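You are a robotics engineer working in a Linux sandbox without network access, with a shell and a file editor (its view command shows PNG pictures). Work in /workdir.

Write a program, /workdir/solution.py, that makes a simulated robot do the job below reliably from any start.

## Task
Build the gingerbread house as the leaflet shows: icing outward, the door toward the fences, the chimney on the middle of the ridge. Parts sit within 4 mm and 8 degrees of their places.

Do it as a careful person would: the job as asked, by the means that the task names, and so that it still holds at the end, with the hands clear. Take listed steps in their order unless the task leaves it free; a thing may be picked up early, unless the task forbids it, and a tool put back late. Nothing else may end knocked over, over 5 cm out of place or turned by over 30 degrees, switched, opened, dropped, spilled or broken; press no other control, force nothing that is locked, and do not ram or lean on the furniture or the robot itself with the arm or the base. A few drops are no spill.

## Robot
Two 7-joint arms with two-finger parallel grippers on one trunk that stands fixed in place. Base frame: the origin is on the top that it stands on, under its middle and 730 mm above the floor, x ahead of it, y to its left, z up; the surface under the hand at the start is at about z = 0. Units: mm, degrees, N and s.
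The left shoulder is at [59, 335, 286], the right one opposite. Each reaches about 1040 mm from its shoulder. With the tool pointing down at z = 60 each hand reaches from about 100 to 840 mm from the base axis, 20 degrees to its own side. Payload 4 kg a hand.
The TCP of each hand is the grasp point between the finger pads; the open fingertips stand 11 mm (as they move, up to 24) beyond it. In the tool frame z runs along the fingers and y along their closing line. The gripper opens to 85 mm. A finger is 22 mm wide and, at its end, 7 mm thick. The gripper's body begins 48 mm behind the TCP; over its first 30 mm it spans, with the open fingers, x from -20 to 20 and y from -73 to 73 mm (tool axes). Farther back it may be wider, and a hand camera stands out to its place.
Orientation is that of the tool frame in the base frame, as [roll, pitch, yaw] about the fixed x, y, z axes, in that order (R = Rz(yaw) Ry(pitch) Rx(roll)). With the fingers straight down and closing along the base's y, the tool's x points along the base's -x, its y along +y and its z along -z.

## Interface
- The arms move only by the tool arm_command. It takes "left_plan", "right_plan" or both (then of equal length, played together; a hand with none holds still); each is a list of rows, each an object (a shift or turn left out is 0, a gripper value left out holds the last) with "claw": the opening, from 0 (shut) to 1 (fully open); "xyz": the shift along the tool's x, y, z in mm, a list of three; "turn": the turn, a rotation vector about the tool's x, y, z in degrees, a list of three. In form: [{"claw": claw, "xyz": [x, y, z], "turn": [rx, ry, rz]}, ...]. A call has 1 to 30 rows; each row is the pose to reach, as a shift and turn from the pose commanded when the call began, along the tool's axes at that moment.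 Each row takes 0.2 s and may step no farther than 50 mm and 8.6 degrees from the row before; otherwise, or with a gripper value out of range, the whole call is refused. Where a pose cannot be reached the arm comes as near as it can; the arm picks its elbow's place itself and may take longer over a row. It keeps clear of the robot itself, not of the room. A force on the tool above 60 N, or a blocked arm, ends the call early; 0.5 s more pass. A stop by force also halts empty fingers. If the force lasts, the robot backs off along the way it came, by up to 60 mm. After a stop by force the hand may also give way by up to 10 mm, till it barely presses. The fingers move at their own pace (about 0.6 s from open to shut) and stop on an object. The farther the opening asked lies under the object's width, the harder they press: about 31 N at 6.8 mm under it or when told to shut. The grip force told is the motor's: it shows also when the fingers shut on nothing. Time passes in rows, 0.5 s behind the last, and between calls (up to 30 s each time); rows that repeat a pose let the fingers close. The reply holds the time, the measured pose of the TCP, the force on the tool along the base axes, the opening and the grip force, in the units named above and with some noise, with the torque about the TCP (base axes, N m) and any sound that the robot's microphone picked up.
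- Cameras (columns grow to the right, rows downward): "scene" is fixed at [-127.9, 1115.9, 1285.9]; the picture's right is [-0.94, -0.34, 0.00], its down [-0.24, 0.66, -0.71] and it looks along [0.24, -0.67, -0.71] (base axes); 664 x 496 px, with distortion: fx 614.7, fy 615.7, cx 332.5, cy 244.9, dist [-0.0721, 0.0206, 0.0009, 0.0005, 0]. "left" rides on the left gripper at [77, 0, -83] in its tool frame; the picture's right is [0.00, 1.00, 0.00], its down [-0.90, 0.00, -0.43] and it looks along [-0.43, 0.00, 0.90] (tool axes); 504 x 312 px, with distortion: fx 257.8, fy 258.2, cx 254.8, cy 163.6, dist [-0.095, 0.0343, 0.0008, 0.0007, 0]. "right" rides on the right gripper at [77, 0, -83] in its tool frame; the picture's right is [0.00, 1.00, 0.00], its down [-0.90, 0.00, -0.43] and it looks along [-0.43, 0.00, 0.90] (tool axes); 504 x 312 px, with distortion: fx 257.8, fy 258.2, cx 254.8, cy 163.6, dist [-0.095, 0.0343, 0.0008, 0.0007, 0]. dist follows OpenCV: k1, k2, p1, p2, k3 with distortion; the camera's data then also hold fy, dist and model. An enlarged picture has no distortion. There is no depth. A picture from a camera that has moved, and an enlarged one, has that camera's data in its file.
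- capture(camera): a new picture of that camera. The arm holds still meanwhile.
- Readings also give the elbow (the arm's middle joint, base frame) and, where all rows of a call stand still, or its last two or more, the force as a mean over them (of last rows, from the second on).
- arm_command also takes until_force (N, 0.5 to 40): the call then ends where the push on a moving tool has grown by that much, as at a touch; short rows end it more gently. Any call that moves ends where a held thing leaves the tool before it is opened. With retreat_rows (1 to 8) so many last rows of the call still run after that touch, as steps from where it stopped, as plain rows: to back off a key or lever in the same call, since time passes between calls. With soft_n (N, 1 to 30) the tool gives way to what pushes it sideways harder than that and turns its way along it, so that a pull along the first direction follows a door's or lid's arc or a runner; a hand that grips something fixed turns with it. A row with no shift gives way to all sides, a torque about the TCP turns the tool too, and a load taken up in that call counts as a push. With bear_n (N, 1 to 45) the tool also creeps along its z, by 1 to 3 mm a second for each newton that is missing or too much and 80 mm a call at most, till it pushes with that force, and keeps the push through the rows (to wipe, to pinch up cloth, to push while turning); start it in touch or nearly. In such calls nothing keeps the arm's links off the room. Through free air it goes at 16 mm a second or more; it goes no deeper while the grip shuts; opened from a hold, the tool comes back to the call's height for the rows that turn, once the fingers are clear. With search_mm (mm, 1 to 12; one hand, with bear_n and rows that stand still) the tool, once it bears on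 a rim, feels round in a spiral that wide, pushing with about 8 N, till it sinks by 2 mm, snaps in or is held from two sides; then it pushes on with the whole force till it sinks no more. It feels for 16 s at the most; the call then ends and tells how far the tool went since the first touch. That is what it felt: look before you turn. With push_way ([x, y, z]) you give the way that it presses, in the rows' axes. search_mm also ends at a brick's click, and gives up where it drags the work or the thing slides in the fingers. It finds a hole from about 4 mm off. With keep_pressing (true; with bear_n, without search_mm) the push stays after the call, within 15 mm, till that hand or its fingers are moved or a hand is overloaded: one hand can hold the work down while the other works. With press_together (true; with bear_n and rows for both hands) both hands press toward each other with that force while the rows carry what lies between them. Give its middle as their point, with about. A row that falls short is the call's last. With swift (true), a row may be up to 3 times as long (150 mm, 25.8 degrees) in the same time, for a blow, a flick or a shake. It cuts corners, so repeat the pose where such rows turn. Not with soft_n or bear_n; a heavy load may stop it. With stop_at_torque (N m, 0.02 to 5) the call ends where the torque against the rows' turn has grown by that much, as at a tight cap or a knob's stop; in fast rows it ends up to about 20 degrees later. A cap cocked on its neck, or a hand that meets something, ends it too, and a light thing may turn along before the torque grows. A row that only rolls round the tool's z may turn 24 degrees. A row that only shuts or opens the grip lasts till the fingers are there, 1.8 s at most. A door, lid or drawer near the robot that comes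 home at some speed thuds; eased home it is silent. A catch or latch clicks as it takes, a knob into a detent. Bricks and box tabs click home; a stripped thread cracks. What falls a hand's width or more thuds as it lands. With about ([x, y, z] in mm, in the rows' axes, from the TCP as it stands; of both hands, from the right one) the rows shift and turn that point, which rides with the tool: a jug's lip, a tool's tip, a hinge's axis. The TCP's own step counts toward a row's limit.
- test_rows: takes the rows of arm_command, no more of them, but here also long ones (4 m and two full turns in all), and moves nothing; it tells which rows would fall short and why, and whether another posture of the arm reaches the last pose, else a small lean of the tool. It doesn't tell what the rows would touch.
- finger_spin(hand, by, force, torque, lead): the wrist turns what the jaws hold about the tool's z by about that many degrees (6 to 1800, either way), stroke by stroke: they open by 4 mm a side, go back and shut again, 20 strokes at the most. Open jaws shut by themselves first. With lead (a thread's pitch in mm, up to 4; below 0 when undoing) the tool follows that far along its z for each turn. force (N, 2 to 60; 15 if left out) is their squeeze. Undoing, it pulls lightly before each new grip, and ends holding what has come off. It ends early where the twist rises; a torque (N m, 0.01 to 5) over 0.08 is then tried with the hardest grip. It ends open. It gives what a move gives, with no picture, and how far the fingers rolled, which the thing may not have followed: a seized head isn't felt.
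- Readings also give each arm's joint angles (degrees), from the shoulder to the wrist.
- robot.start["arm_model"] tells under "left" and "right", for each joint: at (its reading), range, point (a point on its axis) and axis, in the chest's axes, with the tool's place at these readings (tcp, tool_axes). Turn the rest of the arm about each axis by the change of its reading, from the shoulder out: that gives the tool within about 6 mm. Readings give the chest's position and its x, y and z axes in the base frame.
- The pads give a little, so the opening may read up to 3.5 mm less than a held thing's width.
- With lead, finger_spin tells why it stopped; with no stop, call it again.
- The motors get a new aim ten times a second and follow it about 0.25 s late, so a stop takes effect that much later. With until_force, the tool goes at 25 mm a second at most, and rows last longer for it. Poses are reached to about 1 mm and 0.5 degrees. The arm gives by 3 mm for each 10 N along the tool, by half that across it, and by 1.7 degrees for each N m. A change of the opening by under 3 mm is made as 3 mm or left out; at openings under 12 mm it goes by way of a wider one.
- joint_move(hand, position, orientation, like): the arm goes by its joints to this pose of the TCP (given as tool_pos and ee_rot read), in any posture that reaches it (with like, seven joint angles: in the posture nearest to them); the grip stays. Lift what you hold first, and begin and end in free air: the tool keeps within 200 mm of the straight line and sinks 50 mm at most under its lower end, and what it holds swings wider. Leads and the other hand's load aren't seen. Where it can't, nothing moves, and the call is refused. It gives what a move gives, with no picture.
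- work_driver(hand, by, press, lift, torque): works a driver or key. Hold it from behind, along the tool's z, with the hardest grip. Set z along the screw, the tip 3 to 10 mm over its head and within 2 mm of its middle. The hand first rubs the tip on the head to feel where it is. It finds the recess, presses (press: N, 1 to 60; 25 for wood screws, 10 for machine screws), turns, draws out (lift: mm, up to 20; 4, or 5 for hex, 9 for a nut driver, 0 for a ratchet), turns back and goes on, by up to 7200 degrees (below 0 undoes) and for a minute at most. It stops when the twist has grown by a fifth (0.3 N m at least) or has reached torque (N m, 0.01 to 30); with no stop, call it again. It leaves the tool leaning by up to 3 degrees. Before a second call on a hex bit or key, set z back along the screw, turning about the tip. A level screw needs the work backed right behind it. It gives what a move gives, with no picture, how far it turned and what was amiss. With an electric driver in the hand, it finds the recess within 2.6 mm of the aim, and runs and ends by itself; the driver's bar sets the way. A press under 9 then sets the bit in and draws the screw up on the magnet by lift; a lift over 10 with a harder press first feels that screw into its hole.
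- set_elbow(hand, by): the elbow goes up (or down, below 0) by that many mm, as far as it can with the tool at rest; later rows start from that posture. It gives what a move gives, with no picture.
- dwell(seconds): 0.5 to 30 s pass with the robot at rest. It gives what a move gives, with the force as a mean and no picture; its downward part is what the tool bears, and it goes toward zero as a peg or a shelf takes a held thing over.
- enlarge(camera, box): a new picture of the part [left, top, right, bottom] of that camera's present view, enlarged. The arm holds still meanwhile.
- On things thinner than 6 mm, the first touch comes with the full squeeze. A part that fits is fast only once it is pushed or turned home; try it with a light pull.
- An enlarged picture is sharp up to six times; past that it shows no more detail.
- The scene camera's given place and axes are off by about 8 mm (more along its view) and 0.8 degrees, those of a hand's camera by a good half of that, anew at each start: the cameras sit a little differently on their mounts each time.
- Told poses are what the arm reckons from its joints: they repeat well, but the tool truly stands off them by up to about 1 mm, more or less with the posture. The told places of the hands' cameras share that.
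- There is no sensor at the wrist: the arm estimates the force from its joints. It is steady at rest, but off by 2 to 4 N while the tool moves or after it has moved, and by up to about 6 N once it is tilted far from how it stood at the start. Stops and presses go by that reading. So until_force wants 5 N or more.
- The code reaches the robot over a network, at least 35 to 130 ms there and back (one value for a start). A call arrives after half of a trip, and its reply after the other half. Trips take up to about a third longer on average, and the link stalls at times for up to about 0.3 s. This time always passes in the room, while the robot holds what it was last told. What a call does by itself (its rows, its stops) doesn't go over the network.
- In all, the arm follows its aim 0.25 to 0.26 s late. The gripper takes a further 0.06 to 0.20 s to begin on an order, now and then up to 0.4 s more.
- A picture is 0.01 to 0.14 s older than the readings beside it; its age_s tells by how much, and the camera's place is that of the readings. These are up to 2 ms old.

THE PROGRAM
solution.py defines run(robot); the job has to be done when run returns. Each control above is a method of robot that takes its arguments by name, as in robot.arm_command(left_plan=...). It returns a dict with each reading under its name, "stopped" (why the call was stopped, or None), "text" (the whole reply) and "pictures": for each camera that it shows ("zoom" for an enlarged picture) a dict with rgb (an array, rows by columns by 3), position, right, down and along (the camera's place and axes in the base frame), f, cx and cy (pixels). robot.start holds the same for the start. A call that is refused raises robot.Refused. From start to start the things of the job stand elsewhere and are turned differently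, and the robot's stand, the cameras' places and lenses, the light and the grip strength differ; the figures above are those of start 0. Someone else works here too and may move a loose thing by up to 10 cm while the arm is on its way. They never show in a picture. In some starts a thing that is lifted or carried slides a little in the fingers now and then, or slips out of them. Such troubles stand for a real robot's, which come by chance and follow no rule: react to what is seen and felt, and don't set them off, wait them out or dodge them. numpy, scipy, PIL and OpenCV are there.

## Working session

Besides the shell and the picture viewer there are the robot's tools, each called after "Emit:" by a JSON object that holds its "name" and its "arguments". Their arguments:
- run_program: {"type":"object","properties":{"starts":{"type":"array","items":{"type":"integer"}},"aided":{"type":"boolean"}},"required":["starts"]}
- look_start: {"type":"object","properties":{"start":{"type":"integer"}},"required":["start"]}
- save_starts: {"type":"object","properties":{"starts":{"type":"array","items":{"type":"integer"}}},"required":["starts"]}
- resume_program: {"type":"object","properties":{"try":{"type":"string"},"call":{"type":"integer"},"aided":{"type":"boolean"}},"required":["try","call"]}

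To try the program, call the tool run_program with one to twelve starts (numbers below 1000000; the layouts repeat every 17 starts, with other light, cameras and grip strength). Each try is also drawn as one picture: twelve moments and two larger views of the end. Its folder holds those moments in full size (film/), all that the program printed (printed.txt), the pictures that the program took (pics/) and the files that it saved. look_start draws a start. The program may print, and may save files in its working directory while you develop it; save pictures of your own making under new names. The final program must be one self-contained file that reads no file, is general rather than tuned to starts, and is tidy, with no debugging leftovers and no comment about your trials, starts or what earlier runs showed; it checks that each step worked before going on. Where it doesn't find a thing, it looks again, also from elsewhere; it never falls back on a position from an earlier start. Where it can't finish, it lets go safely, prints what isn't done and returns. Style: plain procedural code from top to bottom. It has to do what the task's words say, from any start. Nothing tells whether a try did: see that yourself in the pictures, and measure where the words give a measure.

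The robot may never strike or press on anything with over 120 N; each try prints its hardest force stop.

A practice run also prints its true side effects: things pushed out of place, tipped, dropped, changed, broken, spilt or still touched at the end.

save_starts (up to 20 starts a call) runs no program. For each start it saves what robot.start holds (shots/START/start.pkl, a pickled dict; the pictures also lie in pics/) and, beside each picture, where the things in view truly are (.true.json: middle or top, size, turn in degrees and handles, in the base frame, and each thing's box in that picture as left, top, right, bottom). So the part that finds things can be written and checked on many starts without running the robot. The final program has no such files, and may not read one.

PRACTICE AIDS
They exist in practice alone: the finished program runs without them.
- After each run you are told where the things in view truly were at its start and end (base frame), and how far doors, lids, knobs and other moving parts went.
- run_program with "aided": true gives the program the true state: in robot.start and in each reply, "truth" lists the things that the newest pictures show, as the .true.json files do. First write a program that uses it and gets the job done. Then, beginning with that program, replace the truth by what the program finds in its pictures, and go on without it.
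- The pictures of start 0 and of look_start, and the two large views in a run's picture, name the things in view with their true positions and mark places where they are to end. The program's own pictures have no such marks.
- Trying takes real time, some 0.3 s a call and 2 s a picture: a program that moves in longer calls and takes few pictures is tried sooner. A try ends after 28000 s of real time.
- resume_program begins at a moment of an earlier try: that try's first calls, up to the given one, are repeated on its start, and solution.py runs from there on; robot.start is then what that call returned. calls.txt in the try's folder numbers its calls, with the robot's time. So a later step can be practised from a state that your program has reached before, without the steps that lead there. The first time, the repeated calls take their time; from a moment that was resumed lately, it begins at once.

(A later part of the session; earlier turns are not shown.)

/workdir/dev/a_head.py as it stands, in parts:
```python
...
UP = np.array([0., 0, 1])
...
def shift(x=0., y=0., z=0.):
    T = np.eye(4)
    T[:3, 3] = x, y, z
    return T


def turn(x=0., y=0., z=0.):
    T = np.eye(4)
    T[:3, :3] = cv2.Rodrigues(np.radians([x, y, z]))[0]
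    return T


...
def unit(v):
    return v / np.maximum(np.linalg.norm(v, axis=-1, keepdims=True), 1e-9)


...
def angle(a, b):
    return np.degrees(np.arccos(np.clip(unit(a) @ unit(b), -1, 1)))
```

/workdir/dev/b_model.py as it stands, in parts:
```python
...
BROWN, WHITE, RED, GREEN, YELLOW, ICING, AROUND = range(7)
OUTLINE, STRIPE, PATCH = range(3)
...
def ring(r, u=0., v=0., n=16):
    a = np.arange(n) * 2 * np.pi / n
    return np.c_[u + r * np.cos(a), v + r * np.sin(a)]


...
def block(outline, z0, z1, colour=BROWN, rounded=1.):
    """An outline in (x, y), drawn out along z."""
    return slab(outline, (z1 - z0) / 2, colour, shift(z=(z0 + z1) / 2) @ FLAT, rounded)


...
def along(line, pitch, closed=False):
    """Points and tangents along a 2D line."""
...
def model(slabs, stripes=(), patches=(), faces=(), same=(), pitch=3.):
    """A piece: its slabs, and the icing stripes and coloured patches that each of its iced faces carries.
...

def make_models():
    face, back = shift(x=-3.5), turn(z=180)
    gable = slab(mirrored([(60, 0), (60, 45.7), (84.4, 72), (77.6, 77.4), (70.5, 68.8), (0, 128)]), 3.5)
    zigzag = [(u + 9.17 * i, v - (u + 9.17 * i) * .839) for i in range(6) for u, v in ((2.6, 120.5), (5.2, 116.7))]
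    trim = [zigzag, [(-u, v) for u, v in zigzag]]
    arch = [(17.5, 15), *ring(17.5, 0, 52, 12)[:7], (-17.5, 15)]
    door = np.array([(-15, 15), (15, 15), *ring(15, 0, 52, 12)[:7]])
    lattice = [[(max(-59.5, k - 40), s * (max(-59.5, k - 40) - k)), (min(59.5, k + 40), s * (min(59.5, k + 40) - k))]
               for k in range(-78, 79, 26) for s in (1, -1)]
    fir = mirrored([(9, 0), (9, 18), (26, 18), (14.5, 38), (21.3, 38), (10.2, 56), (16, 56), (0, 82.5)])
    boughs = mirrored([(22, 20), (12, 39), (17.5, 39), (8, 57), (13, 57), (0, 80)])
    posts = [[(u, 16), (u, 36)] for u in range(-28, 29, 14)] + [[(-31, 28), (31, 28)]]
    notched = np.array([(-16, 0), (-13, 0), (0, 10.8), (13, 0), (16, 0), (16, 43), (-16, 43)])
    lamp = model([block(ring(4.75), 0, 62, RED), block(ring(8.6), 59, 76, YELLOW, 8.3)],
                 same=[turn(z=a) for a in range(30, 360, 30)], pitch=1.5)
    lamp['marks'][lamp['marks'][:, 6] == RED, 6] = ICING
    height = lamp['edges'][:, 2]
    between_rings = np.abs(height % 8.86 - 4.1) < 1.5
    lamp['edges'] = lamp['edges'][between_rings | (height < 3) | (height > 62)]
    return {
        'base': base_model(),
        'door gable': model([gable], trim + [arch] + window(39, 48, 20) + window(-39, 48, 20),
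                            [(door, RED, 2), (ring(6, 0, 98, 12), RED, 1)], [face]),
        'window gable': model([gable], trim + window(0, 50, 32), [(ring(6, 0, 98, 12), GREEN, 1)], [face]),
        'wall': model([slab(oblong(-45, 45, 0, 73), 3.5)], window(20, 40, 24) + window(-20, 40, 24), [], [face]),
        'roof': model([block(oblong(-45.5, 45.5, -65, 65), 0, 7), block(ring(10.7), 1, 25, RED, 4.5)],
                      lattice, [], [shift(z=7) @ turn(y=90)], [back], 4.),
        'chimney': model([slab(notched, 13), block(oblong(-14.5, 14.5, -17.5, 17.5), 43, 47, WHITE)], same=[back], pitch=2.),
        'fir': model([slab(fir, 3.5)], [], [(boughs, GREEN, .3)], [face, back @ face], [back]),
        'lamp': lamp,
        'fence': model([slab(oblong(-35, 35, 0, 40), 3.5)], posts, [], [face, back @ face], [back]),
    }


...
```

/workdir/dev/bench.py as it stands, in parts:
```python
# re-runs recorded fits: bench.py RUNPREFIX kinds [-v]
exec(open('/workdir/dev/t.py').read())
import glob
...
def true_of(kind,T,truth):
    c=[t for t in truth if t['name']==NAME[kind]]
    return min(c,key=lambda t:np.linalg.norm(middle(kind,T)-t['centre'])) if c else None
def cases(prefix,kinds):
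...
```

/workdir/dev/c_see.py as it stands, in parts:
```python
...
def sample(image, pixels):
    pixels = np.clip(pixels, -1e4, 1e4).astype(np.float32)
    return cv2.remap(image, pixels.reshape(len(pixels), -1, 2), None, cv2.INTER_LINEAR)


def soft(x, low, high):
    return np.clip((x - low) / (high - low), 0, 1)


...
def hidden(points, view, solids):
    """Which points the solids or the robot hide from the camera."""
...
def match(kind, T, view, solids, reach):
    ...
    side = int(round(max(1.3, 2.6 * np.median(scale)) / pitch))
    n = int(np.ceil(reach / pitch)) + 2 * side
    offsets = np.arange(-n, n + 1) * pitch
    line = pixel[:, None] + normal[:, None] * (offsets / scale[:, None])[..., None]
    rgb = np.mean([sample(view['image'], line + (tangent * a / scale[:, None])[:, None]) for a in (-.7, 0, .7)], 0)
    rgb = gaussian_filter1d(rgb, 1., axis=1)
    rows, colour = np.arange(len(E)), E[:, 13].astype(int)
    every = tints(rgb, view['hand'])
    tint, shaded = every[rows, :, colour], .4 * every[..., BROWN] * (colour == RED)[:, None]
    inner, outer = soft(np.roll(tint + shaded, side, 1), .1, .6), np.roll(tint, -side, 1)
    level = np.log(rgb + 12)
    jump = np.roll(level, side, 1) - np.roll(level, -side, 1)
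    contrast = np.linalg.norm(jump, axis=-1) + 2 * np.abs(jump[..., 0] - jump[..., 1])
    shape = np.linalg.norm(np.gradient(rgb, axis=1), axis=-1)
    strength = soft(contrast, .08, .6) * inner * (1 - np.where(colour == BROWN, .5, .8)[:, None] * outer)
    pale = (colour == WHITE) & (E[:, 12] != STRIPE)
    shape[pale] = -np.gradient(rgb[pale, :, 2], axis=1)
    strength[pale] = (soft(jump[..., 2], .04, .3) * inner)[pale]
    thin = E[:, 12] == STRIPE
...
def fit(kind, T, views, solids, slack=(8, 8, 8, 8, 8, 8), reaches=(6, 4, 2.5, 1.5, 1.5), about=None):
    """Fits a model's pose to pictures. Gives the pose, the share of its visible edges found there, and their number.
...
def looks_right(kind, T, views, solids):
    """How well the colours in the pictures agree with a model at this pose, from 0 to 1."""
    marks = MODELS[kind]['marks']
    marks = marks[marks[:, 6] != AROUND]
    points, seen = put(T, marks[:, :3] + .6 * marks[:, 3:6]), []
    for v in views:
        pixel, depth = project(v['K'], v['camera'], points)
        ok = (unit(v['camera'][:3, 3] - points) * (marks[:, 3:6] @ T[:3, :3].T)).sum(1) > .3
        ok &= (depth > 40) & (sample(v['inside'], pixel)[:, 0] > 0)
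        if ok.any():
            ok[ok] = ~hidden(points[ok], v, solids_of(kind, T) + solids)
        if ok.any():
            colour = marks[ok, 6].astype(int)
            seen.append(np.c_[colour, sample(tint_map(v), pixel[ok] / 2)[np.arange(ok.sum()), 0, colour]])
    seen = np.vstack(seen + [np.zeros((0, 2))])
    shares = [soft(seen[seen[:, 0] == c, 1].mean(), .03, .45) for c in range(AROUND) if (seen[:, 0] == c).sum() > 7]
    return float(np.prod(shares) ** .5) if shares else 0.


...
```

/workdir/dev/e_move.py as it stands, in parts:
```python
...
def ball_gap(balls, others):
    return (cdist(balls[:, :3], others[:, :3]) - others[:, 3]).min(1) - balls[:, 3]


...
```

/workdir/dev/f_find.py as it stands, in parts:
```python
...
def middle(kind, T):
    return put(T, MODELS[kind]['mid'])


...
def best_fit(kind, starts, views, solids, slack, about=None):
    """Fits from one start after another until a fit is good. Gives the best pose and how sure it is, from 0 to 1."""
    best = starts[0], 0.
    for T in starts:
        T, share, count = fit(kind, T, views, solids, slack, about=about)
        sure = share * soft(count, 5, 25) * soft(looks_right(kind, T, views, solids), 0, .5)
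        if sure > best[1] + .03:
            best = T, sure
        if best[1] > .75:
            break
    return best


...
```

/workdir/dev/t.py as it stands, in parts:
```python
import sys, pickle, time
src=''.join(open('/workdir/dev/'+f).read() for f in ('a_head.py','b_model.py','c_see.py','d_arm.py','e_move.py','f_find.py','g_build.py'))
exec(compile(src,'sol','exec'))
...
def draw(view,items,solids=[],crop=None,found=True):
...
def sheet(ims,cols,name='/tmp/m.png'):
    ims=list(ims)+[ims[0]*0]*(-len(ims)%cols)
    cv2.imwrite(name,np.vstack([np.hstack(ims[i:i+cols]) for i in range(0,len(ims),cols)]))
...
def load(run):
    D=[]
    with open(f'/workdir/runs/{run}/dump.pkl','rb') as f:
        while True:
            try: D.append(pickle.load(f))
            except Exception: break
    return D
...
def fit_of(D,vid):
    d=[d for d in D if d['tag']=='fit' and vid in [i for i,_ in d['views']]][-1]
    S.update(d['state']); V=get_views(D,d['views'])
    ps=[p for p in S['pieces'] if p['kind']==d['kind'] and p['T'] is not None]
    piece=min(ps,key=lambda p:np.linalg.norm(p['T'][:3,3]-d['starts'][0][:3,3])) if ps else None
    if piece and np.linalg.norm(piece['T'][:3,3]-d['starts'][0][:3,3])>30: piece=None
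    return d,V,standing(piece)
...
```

View /tmp/m.png

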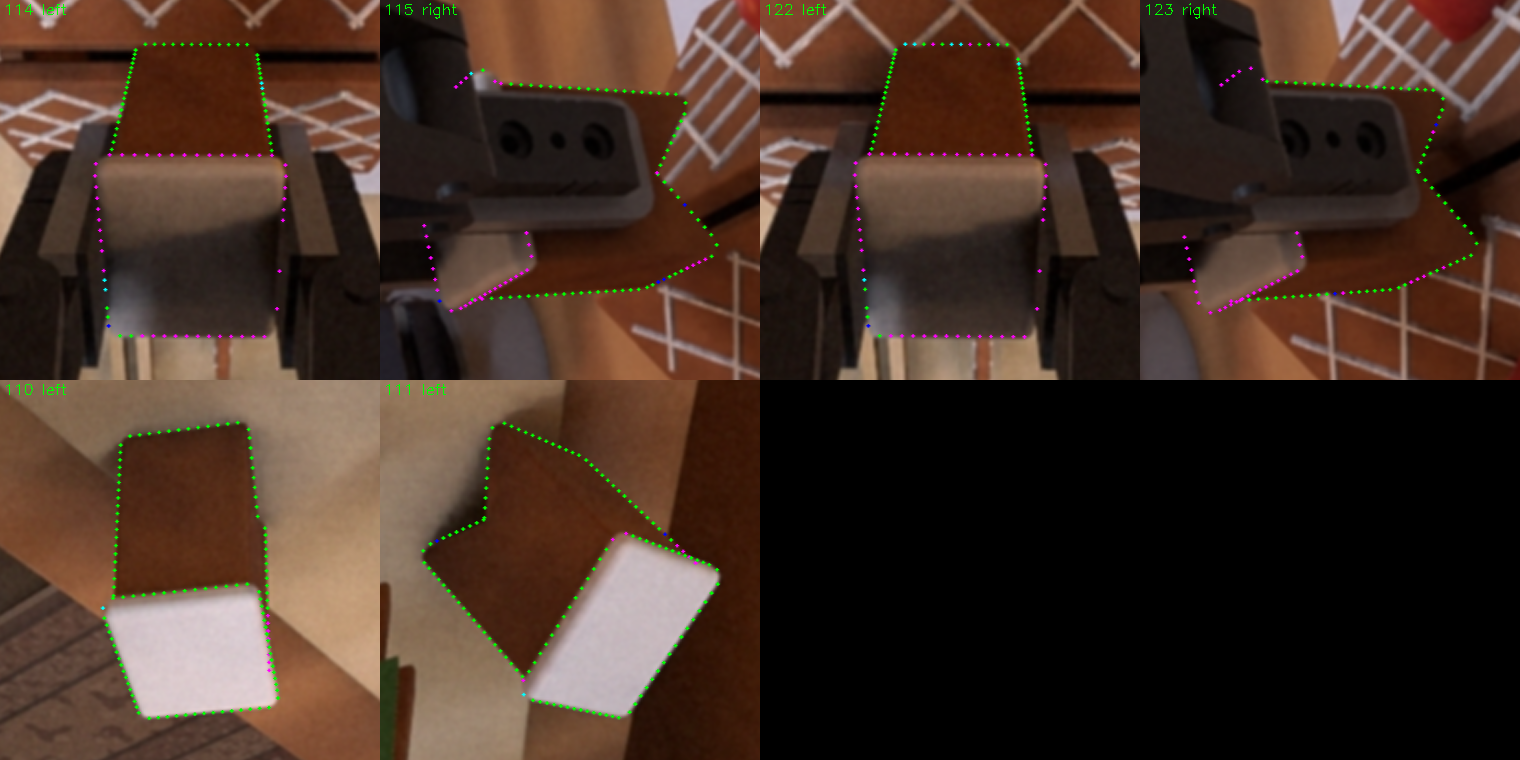

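```bash
cd /workdir/dev; python3 - <<'EOF'
import re
s=open('c_see.py').read()
s=s.replace("""    tint, shaded = every[rows, :, colour], .4 * every[..., BROWN] * (colour == RED)[:, None]
    inner, outer = soft(np.roll(tint + shaded, side, 1), .1, .6), np.roll(tint, -side, 1)
""","""    tint, brown = every[rows, :, colour], every[..., BROWN]
    in_shade = np.isin(colour, (RED, YELLOW))[:, None] * brown + ((colour == WHITE) & (E[:, 12] == OUTLINE))[:, None] * (1 - brown)
    inner, outer = soft(np.roll(tint + .4 * in_shade, side, 1), .1, .6), np.roll(tint, -side, 1)
""")
s=s.replace("""        ok &= (depth > 40) & (sample(v['inside'], pixel)[:, 0] > 0)
        if ok.any():
            ok[ok] = ~hidden(points[ok]""","""        ok &= (depth > 40) & (sample(v['inside'], pixel)[:, 0] > 0)
        ok &= (marks[:, 6] == BROWN) | (ball_gap(np.c_[points, np.zeros(len(points))], v['balls']) > 18)
        if ok.any():
            ok[ok] = ~hidden(points[ok]""")
s=s.replace('''    """How well the colours in the pictures agree with a model at this pose, from 0 to 1."""''','''    """How well the colours in the pictures agree with a model at this pose, from 0 to 1; the hand's shade is left out."""''')
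s=s.replace("return float(np.prod(shares) ** .5) if shares else 0.","return float(np.prod(shares) ** .5) if shares else .3")
open('c_see.py','w').write(s)
EOF
python3 bench.py 016 chimney | tail -22 & grep -h -A40 "== lamp" ../runs/016_start{0,12,4}/log.txt | cut -c1-200 | grep -v "still\|confirm" | head -70; wait
```

```text
 658 == lamp call 404 real 943
 666   grip right w 17 lean 20 yaw -120
 674   HITCH the fingers missed it
 679   grip right w 17 lean 20 yaw -120
 688   HITCH the fingers missed it
 692   grip right w 17 lean 20 yaw -120
 696   HITCH it has been moved
 700   grip right w 17 lean 20 yaw -121
 704   HITCH it has been moved
 708   grip right w 17 lean 20 yaw -121
 713   HITCH it has been moved
 717   grip right w 17 lean 20 yaw -121
 725   HITCH the fingers missed it
 725   HITCH giving up at the lamp
 728 END ['lamp', 'left fence', 'right fence'] real 1000
--
 590 == lamp call 361 real 865
 597   grip right w 17 lean 20 yaw -119
 607   HITCH the fingers missed it
 611   grip right w 17 lean 20 yaw -120
 620   squeeze True 14 16.8 6.7
 632     held v[152, 153] sure 0.62 moved [ 3.  -0.2  1.4 -0.  -0.7 -0. ] | goal [ 3.1 -0.3 79.7 -0.2 -0.7 -0.2] true [280, 8, 137] yaw 29 tilt 3 err [1.3 1.4 1.5]
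 637     held v[154, 155] sure 0.54 moved [-0.3 -0.2  0.3 -0.   0.2 -0. ] | goal [-0.2 -0.4 18.5 -0.  -0.1 -0.2] true [277, 8, 75] yaw 29 tilt 3 err [1.4 1.1 2.3]
 637   lined True [-0.2 -0.4  0.5 -0.  -0.1 -0.2]
 637   #393 arm_command ['stopped in row 5 (right hand): the force on the tool changed by as much as was asked; the commanded pose now l']
 640     held v[156, 157] sure 0.60 moved [ 0.8 -0.1  0.8 -0.  -0.5 -0. ] | goal [ 0.6  0.4 15.3  0.  -0.6 -0.2] true [278, 8, 72] yaw 28 tilt 4 err [0.9 1.9 2. ]
 640   sink lamp False [ 0.6  0.4 15.3  0.  -0.6 -0.2] 7.0
 642     held v[158, 159] sure 0.56 moved [-0.1  0.1  0.2  0.  -0.   0. ] | goal [ 0.3 -0.1 19.3  0.1 -0.7 -0.2] true [277, 7, 76] yaw 28 tilt 4 err [1.6 2.4 2. ]
 643     held v[160, 161] sure 0.60 moved [-0.1  0.2 -0.1  0.   0.1  0. ] | goal [ 0.8  0.  18.1 -0.   0.1 -0.2] true [278, 8, 75] yaw 28 tilt 4 err [1.6 1.6 1.8]
 643   lined True [-0.2  0.   0.1 -0.   0.1 -0.2]
 643   #402 arm_command ['stopped in row 5 (right hand): the force on the tool changed by as much as was asked; the commanded pose now l']
 646     held v[162, 163] sure 0.62 moved [ 0.4  0.   0.4  0.  -0.3  0. ] | goal [ 1.8  0.7 14.9 -0.1 -0.2 -0.2] true [279, 8, 72] yaw 28 tilt 5 err [1.3 2.3 1.7]
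 646   sink lamp False [ 1.8  0.7 14.9 -0.1 -0.2 -0.2] 6.9
 648     held v[164, 165] sure 0.60 moved [-0.   0.2 -0.1  0.  -0.1  0. ] | goal [ 1.2  0.  17.9  0.  -0.3 -0.2] true [278, 7, 75] yaw 28 tilt 5 err [1.7 2.5 1.6]
 650     held v[166, 167] sure 0.56 moved [ 0.2 -0.1  0.3 -0.  -0.1 -0. ] | goal [-0.1 -0.3 17.8 -0.1 -0.4 -0.2] true [277, 7, 75] yaw 28 tilt 5 err [1.3 2.3 1.6]
 651     held v[168, 169] sure 0.54 moved [ 0.2 -0.1 -0.1  0.  -0.1 -0. ] | goal [-0.8  0.6 17.8  0.  -0.4 -0.2] true [276, 8, 75] yaw 28 tilt 5 err [1.6 2.1 1.5]
 651   lined True [ 0.2  0.6 -0.2  0.  -0.4 -0.2]
 651   #414 arm_command ['stopped in row 5 (right hand): the force on the tool changed by as much as was asked; the commanded pose now l']
 654     held v[170, 171] sure 0.56 moved [ 0.2 -0.2  0.3 -0.  -0.1 -0. ] | goal [-0.   1.  15.1 -0.1 -0.5 -0.3] true [277, 8, 72] yaw 28 tilt 5 err [1.3 2.5 1.8]
 654   sink lamp False [-0.   1.  15.1 -0.1 -0.5 -0.3] 6.7
 656     held v[172, 173] sure 0.55 moved [-0.4  0.  -0.   0.   0.  -0. ] | goal [-0.5  0.2 18.   0.  -0.5 -0.2] true [276, 7, 75] yaw 28 tilt 5 err [1.9 2.7 1.8]
 658     held v[174, 175] sure 0.58 moved [ 0.  -0.  -0.   0.   0.3 -0. ] | goal [ 0.5  1.7 18.1 -0.1  0.5 -0.2] true [278, 9, 75] yaw 28 tilt 5 err [1.5 2.2 1.9]
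 660     held v[176, 177] sure 0.56 moved [ 0.1  0.2 -0.   0.  -0.3  0. ] | goal [ 0.6  2.  18.   0.1 -0.5 -0.2] true [277, 9, 75] yaw 28 tilt 5 err [2.  2.4 1.8]
 661     held v[178, 179] sure 0.59 moved [-0.1 -0.3  0.  -0.   0.2 -0. ] | goal [ 0.5  1.4 18.  -0.1  0.4 -0.2] true [278, 8, 75] yaw 28 tilt 5 err [1.5 3.  1.7]
 661   lined True [ 0.5  0.3 -0.  -0.1  0.4 -0.2]
 661   #429 arm_command ['stopped in row 5 (right hand): the force on the tool changed by as much as was asked; the commanded pose now l']
 664     held v[180, 181] sure 0.63 moved [ 0.3  0.2  0.4  0.  -0.4  0. ] | goal [ 0.9  1.2 14.8 -0.1 -0.  -0.2] true [278, 8, 72] yaw 28 tilt 6 err [1.6 2.9 1.6]
 664   sink lamp False [ 0.9  1.2 14.8 -0.1 -0.  -0.2] 6.8
 666     held v[182, 183] sure 0.58 moved [ 0.3  0.2 -0.1  0.  -0.   0. ] | goal [ 0.8  1.3 18.9 -0.  -0.  -0.3] true [278, 8, 76] yaw 28 tilt 6 err [1.5 2.9 1.7]
 668     held v[184, 185] sure 0.59 moved [ 0.1  0.1  0.   0.  -0.   0. ] | goal [ 0.8 -0.7 18.7  0.  -0.1 -0.2] true [278, 6, 76] yaw 28 tilt 6 err [1.5 2.8 1.5]
 669     held v[186, 187] sure 0.57 moved [-0.1 -0.1 -0.1  0.   0.  -0. ] | goal [ 0.7 -0.6 18.6  0.  -0.  -0.2] true [278, 6, 76] yaw 28 tilt 6 err [1.4 2.9 1.4]
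--
 594 == lamp call 372 real 867
 601   grip right w 17 lean 20 yaw 60
 609   squeeze True 14 16.8 8.2
 621     held v[157, 158] sure 0.65 moved [ 2.9 -1.4  1.9 -0.8 -1.2  0. ] | goal [ 2.5 -1.3 79.9 -0.8 -1.1 -0.2] true [281, 9, 138] yaw 28 tilt 2 err [-0.1  0.3  0.3]
 627     held v[159, 160] sure 0.64 moved [ 23.4   0.5   4.2   0.  -20.    0.6] | goal [ 23.5  -0.2  22.3  -0.1 -20.1   0.3] true [279, 9, 76] yaw 28 tilt 1 err [10.5  0.8  2.4]
 630     held v[161, 162] sure 0.65 moved [-23.   -0.1   5.9  -0.2  17.3  -0.4] | goal [-22.3  -0.2  24.2  -0.2  17.1  -0.4] true [269, 10, 78] yaw 29 tilt 20 err [-1.1 -0.1  2.9]
 632     held v[163, 164] sure 0.69 moved [ 22.1  -0.2   3.2  -0.1 -18.6   0.4] | goal [ 22.6  -0.1  21.   -0.1 -18.5   0.3] true [281, 10, 74] yaw 28 tilt 3 err [ 8.6 -0.1  3.5]
 632   lined False [ 22.6  -0.1   3.   -0.1 -18.5   0.3]
 637   HITCH it does not go in
 646     held v[165, 166] sure 0.70 moved [-22.1  -0.3   3.6  -0.2  19.   -0.4] | goal [-21.9  -0.9  81.2  -0.4  19.   -0.4] true [270, 9, 136] yaw 30 tilt 21 err [-0.5  0.2  1.5]
 652     held v[167, 168] sure 0.72 moved [ 0.2 -0.  -0.9  0.1  1.6 -0. ] | goal [-0.  -0.3 17.1 -0.2  1.8 -0.2] true [281, 10, 75] yaw 28 tilt 3 err [-0.8 -0.2  0.5]
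 654     held v[169, 170] sure 0.73 moved [-0.3 -0.1 -0.1 -0.1  0.3 -0. ] | goal [ 0.4 -0.1 18.1 -0.1  0.1 -0.2] true [280, 10, 76] yaw 28 tilt 1 err [-0.5 -0.1  0.5]
 654   lined True [ 0.4 -0.1  0.1 -0.1  0.1 -0.2]
 657     held v[171, 172] sure 0.58 moved [-0.1 -0.3 -0.1 -0.2  0.5 -0. ] | goal [-0.2 -0.6  8.7 -0.4  0.5 -0.2] true [279, 10, 67] yaw 28 tilt 1 err [ 0.2 -0.4  0.1]
 659     held v[173, 174] sure 0.54 moved [-0.1  0.   0.1 -0.1  0.1  0. ] | goal [-0.  -0.4  0.2 -0.4  0.7 -0.3] true [279, 10, 58] yaw 28 tilt 1 err [ 0.5 -0.2  0.6]
 659   sink lamp True [-0.  -0.4  0.2 -0.4  0.7 -0.3] 8.1
 664   sits lamp True [0.3 1.1] v[175, 176] sure 0.52 moved [-0.3 -0.5 -0.  -0.7 -0.4 -0.1] true [279, 10, 58] yaw 28 tilt 0 err [-0.1 -0.2  0.6]
 664 == left fence call 423 real 960
start10 chimney conf [134] sure 0.00 (0.00) err [ -84.  -482.1    2.8] (489.3) tilt 91.4/88
start10 chimney conf [135] sure 0.08 (0.07) err [ 347.3 -405.8   19. ] (534.5) tilt 2.5/88
start10 chimney conf [136] sure 0.06 (0.03) err [ 191.  -598.9   18.6] (631.1) tilt 1.2/88
start10 chimney held [146, 147] sure 0.81 (0.76) err [0.9 1.5 1.9] (2.8) tilt 84.2/85
start10 chimney held [148, 149] sure 0.67 (0.63) err [ 0.7 -2.   1.3] (2.5) tilt 83.1/85
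start11 chimney conf [116] sure 0.95 (0.95) err [-1.3  0.3 -2.2] (2.6) tilt 0.5/0
start14 chimney conf [126] sure 0.91 (0.97) err [-1.8 -0.4 -2. ] (3.8) tilt 0.3/0
start14 chimney held [142, 143] sure 0.69 (0.61) err [ 0.4 -1.9 -1.9] (2.6) tilt 0.3/1
start14 chimney held [144, 145] sure 0.68 (0.59) err [ 1.  -0.9 -3. ] (3.2) tilt 0.4/1
start14 chimney held [146, 147] sure 0.68 (0.62) err [ 0.8 -2.3 -2.9] (3.7) tilt 0.4/0
start14 chimney held [148, 149] sure 0.67 (0.61) err [ 1.2 -1.9 -2.3] (3.2) tilt 0.3/0
start14 chimney held [150, 151] sure 0.66 (0.59) err [ 0.9 -1.6 -2.6] (3.2) tilt 0.2/0
start16 chimney conf [117] sure 0.12 (0.07) err [ -96.9 -801.3    1.9] (807.0) tilt 92.4/88
start16 chimney conf [118] sure 0.00 (0.00) err [ -87.2 -853.9   18.4] (858.5) tilt 0.9/88
start16 chimney conf [119] sure 0.00 (0.04) err [ -68.9 -737.3   18.4] (739.8) tilt 0.3/88
start2 chimney held [130, 131] sure 0.79 (0.58) err [-0.  -1.2  2.1] (1.3) tilt 0.5/0
start2 chimney held [136, 137] sure 0.76 (0.61) err [-0.4 -1.3  1.9] (2.5) tilt 0.9/1
start3 chimney conf [114] sure 0.86 (0.86) err [-1.5  0.8 -2.2] (2.8) tilt 0.2/0
start8 chimney held [122, 123] sure 0.77 (0.37) err [-1.8 -0.  -1.7] (2.4) tilt 0.3/0
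conf 33 sure p10 0.01 (0.03) med 0.90 (0.88) err med 2.02 (2.01) p90 718.36 (718.06) tilt p90 86.9
held 76 sure p10 0.64 (0.30) med 0.79 (0.52) err med 1.23 (1.36) p90 2.52 (3.45) tilt p90 1.2
sits 9 sure p10 0.78 (0.63) med 0.83 (0.82) err med 1.19 (1.19) p90 2.22 (2.19) tilt p90 3.4
```

```bash
cd /workdir/dev; python3 - <<'EOF'
exec(open('/workdir/dev/t.py').read())
ims=[]
for run,vids in (('016_start12',[152,156]),('016_start4',[157,159]),('016_start1',[152]),('016_start0',[]),('016_start8',[]),):
    D=load(run)
    for vid in vids:
        d,V,sol=fit_of(D,vid)
        for v in V:
            im=draw(v,[(d['kind'],d['T'])],sol,480); cv2.putText(im,'%s %d %s'%(run,v['id'],v['hand']),(3,14),0,.5,(0,255,0),1); ims.append(im)
sheet(ims,3)
EOF
```

```text
(no output)
```

View /tmp/m.png

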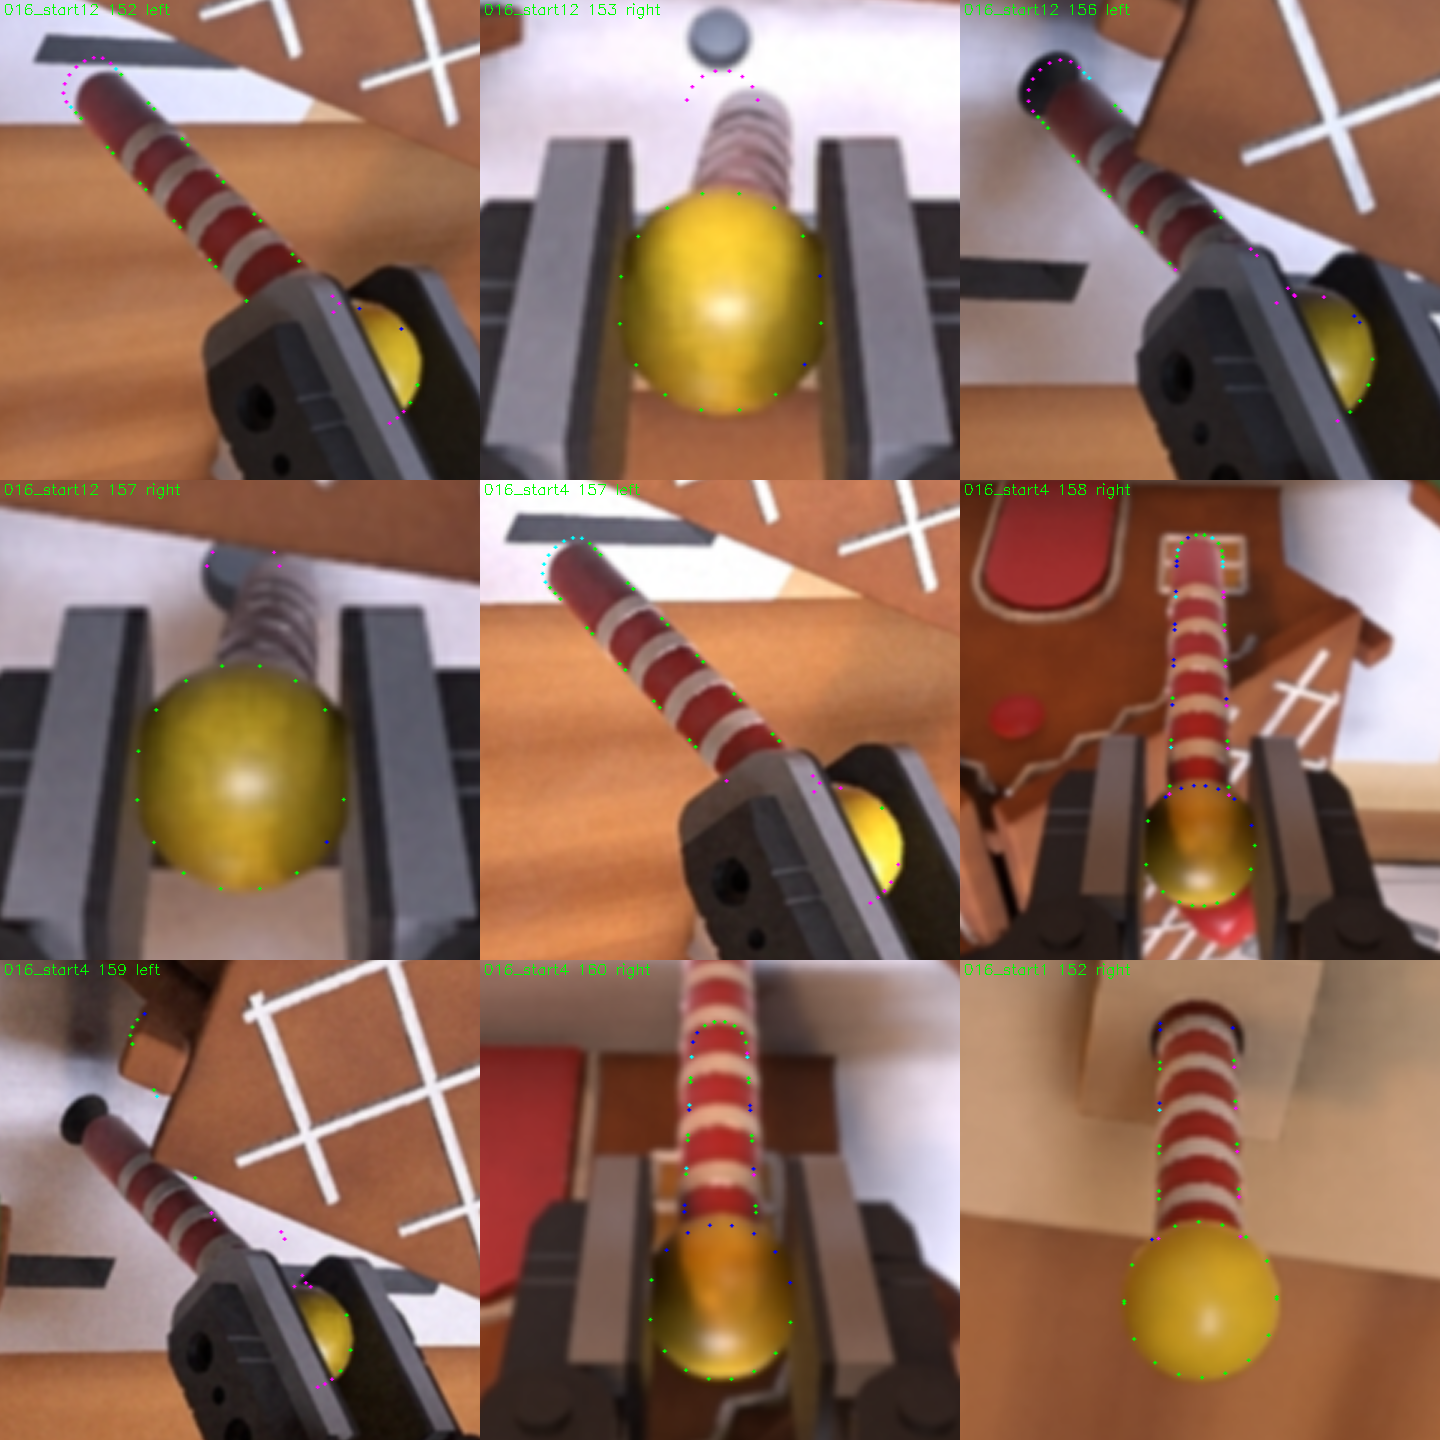

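```bash
cd /workdir/dev; python3 - <<'EOF'
s=open('b_model.py').read()
old=s[s.index("    lamp = model([block(ring(4.75)"):s.index("    return {\n        'base'")]
s=s.replace(old,"")
s=s.replace("'lamp': lamp,","'lamp': lamp_model(),")
s=s.replace("def make_models():","""def lamp_model():
    m = model([block(ring(4.75), 0, 62, RED), block(ring(8.6), 59, 76, YELLOW, 8.3)],
              same=[turn(z=a) for a in range(30, 360, 30)], pitch=1.5)
    m['marks'][m['marks'][:, 6] == RED, 6] = ICING
    height, bands = m['edges'][:, 2], 17.4 + 8.86 * np.arange(5)
    bare = np.abs(height[:, None] - bands).min(1) > 2.5
    rings = [np.r_[p, z, t, 0, unit(p), 0, unit(p), 0, STRIPE, WHITE, 0] for z in bands for p, t in along(ring(5), 2, True)]
    m['edges'] = np.vstack([m['edges'][bare], rings])
    return m


def make_models():""")
open('b_model.py','w').write(s)
s=open('f_find.py').read()
s=s.replace("""    best = starts[0], 0.
    for T in starts:
        T, share, count = fit(kind, T, views, solids, slack, about=about)
        sure = share * soft(count, 5, 25) * soft(looks_right(kind, T, views, solids), 0, .5)
        if sure > best[1] + .03:
            best = T, sure
        if best[1] > .75:
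            break
""","""    best = starts[0], -1.
    for T in starts:
        T, share, count = fit(kind, T, views, solids, slack, about=about)
        sure = share * soft(count, 5, 25) * soft(looks_right(kind, T, views, solids), 0, .5)
        if sure > best[1] + .08:
            best = T, sure
        if best[1] > .75:
            break
""")
open('f_find.py','w').write(s)
EOF
cat > b2.py <<'EOF'
exec(open('/workdir/dev/bench.py').read().split("if __name__")[0])
rows=[]
for run,d,V,sol in cases('016',['lamp']):
    slack=d['slack']; about=d['about']; typ='held' if about is not None else 'sits' if slack[0]==3 else 'conf'
    if typ=='held': slack=(3,1,4,6,8,6); about=about@shift(z=12)
    if typ=='conf': slack=(6,6,.5,1.5,1.5,3); about=d['starts'][0]
    T,sure=best_fit('lamp',d['starts'],V,sol,slack,about); t=true_of('lamp',T,V[-1]['truth'])
    e=middle('lamp',T)-t['centre']; e0=middle('lamp',d['T'])-t['centre']
    print(run[4:],typ,[v['id'] for v in V],'sure %.2f (%.2f) err'%(sure,d['sure']),e.round(1),'(%.1f) tilt %.1f/%.0f'%(np.linalg.norm(e0),angle(T[:3,2],UP),t['tilt']))
EOF
python3 b2.py | awk 'NR%2==0' | head -70
```

```text
start0 conf [170] sure 0.66 (0.75) err [0.1 1.3 2.7] (5.0) tilt 1.1/0
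start0 conf [175] sure 0.64 (0.79) err [0.7 2.8 4.6] (6.8) tilt 0.8/0
start0 conf [179] sure 0.66 (0.78) err [1.  3.4 5.3] (7.7) tilt 0.7/0
start1 conf [155] sure 0.72 (0.84) err [-0.4 -1.7 -0.6] (2.6) tilt 0.4/0
start1 conf [161] sure 0.65 (0.86) err [0.7 0.4 2.2] (4.5) tilt 0.4/0
start1 conf [166] sure 0.61 (0.86) err [1.4 0.8 3.2] (5.3) tilt 0.2/0
start11 held [159, 160] sure 0.79 (0.71) err [ 0.6  0.6 -0.2] (0.9) tilt 1.9/2
start11 held [163, 164] sure 0.71 (0.64) err [0.8 0.3 0.1] (0.7) tilt 1.2/1
start11 held [167, 168] sure 0.70 (0.65) err [ 0.6 -0.1 -0.3] (0.4) tilt 0.6/1
start11 held [171, 172] sure 0.66 (0.65) err [ 0.2 -0.3 -0. ] (1.7) tilt 2.6/3
start11 sits [175, 176] sure 0.58 (0.57) err [ 0.3 -0.2 -0.1] (1.0) tilt 0.5/0
start12 conf [146] sure 0.74 (0.76) err [ 1.6  1.2 -0. ] (2.6) tilt 0.3/0
start12 held [152, 153] sure 0.72 (0.62) err [ 0.3 -0.3  1.6] (2.4) tilt 3.8/3
start12 held [156, 157] sure 0.52 (0.60) err [-0.3  0.   2. ] (2.9) tilt 4.0/4
start12 held [160, 161] sure 0.58 (0.60) err [ 0.5 -0.3  1.8] (2.9) tilt 4.4/4
start12 held [164, 165] sure 0.56 (0.60) err [0.5 0.5 1.7] (3.5) tilt 4.7/5
start12 held [168, 169] sure 0.50 (0.54) err [ 0.2 -0.1  1.6] (3.0) tilt 4.9/5
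start12 held [172, 173] sure 0.55 (0.55) err [0.6 0.7 2. ] (3.8) tilt 4.6/5
start12 held [176, 177] sure 0.54 (0.56) err [0.7 0.3 1.9] (3.6) tilt 4.7/5
start12 held [180, 181] sure 0.56 (0.63) err [0.1 0.3 1.7] (3.6) tilt 6.2/6
start12 held [184, 185] sure 0.58 (0.59) err [-0.1  0.2  1.6] (3.5) tilt 6.1/6
start12 held [188, 189] sure 0.55 (0.60) err [-0.   0.5  1.5] (3.5) tilt 5.5/6
start12 held [192, 193] sure 0.53 (0.55) err [-0.1 -0.5  0.2] (12.7) tilt 6.8/7
start12 held [196, 197] sure 0.41 (0.06) err [1.1 0.3 2.4] (2.9) tilt 41.2/44
start12 held [200, 201] sure 0.71 (0.56) err [-0.1 -0.1  1.1] (2.6) tilt 5.3/5
start12 held [204, 205] sure 0.55 (0.62) err [ 0.5 -0.   1.9] (3.3) tilt 5.1/5
start12 held [208, 209] sure 0.55 (0.55) err [0.1 0.5 1.4] (3.1) tilt 5.0/5
start12 held [212, 213] sure 0.48 (0.56) err [-0.3 -0.6  1.1] (20.4) tilt 5.9/5
start12 held [216, 217] sure 0.81 (0.78) err [ 0.3 -0.4  0.8] (2.9) tilt 38.0/38
start12 held [220, 221] sure 0.55 (0.48) err [-0.1  0.5  1.6] (3.4) tilt 6.0/6
start12 held [224, 225] sure 0.47 (0.50) err [-0.3 -0.8  0.4] (3.1) tilt 7.1/6
start12 held [228, 229] sure 0.29 (0.33) err [ 0.2  2.8 -1.7] (2.6) tilt 21.6/26
start4 held [157, 158] sure 0.78 (0.65) err [-0.4 -0.1  0.8] (0.5) tilt 2.4/2
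start4 held [161, 162] sure 0.69 (0.65) err [ 0.1 -0.1  1.5] (3.1) tilt 19.5/20
start4 held [165, 166] sure 0.70 (0.70) err [0.4 0.2 0.5] (1.6) tilt 19.9/21
start4 held [169, 170] sure 0.77 (0.73) err [-0.3 -0.   0.5] (0.7) tilt 0.5/1
start4 held [173, 174] sure 0.66 (0.54) err [0.6 0.1 0.7] (0.8) tilt 0.9/1
start4 sits [207, 208, 209, 210] sure 0.48 (0.52) err [ 0.1 -0.2  0.8] (0.3) tilt 0.8/0
start8 held [155, 156] sure 0.75 (0.68) err [-0.8  0.4  0.8] (2.0) tilt 1.0/1
start8 held [159, 160] sure 0.59 (0.62) err [0.2 1.3 0.5] (3.6) tilt 1.1/0
start8 held [163, 164] sure 0.58 (0.59) err [-0.2  0.   0.2] (5.0) tilt 0.2/0
start8 held [167, 168] sure 0.59 (0.55) err [-0.2  0.2  0.3] (0.8) tilt 0.2/0
start8 held [171, 172] sure 0.47 (0.58) err [-1.1 -0.6 -1.3] (3.1) tilt 1.4/2
start8 sits [227, 228, 229, 230] sure 0.59 (0.74) err [-0.1  0.2  0.1] (0.6) tilt 0.7/0
```

```bash
cd /workdir/dev; cat > b3.py <<'EOF'
exec(open('/workdir/dev/bench.py').read().split("if __name__")[0])
ims=[]
for run,vids in (('016_start12',[146]),('016_start4',[157,169,173]),('016_start1',[152]),('016_start8',[163])):
    D=load(run)
    for vid in vids:
        d,V,sol=fit_of(D,vid)
        slack=d['slack']; about=d['about']; typ='held' if about is not None else 'sits' if slack[0]==3 else 'conf'
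        if typ=='held': slack=(3,1,4,6,8,6); about=about@shift(z=12)
        if typ=='conf': slack=(6,6,.5,1.5,1.5,3); about=d['starts'][0]
        T,sure=best_fit('lamp',d['starts'],V,sol,slack,about); print(vid,sure,looks_right('lamp',T,V,sol))
        for v in V:
            im=draw(v,[(d['kind'],T)],sol,400); cv2.putText(im,'%s %d %s'%(run,v['id'],v['hand']),(3,14),0,.5,(0,255,0),1); ims.append(im)
sheet(ims,4)
EOF
python3 b3.py
```

```text
146 0.7357353475746072 1.0
157 0.7819212446892592 0.7823718872060895
169 0.7742534903221719 0.7469318789584954
173 0.6617550825649912 0.9498626899610426
152 0.7904283551423044 1.0
163 0.5775669430241616 0.7510336110449269
```

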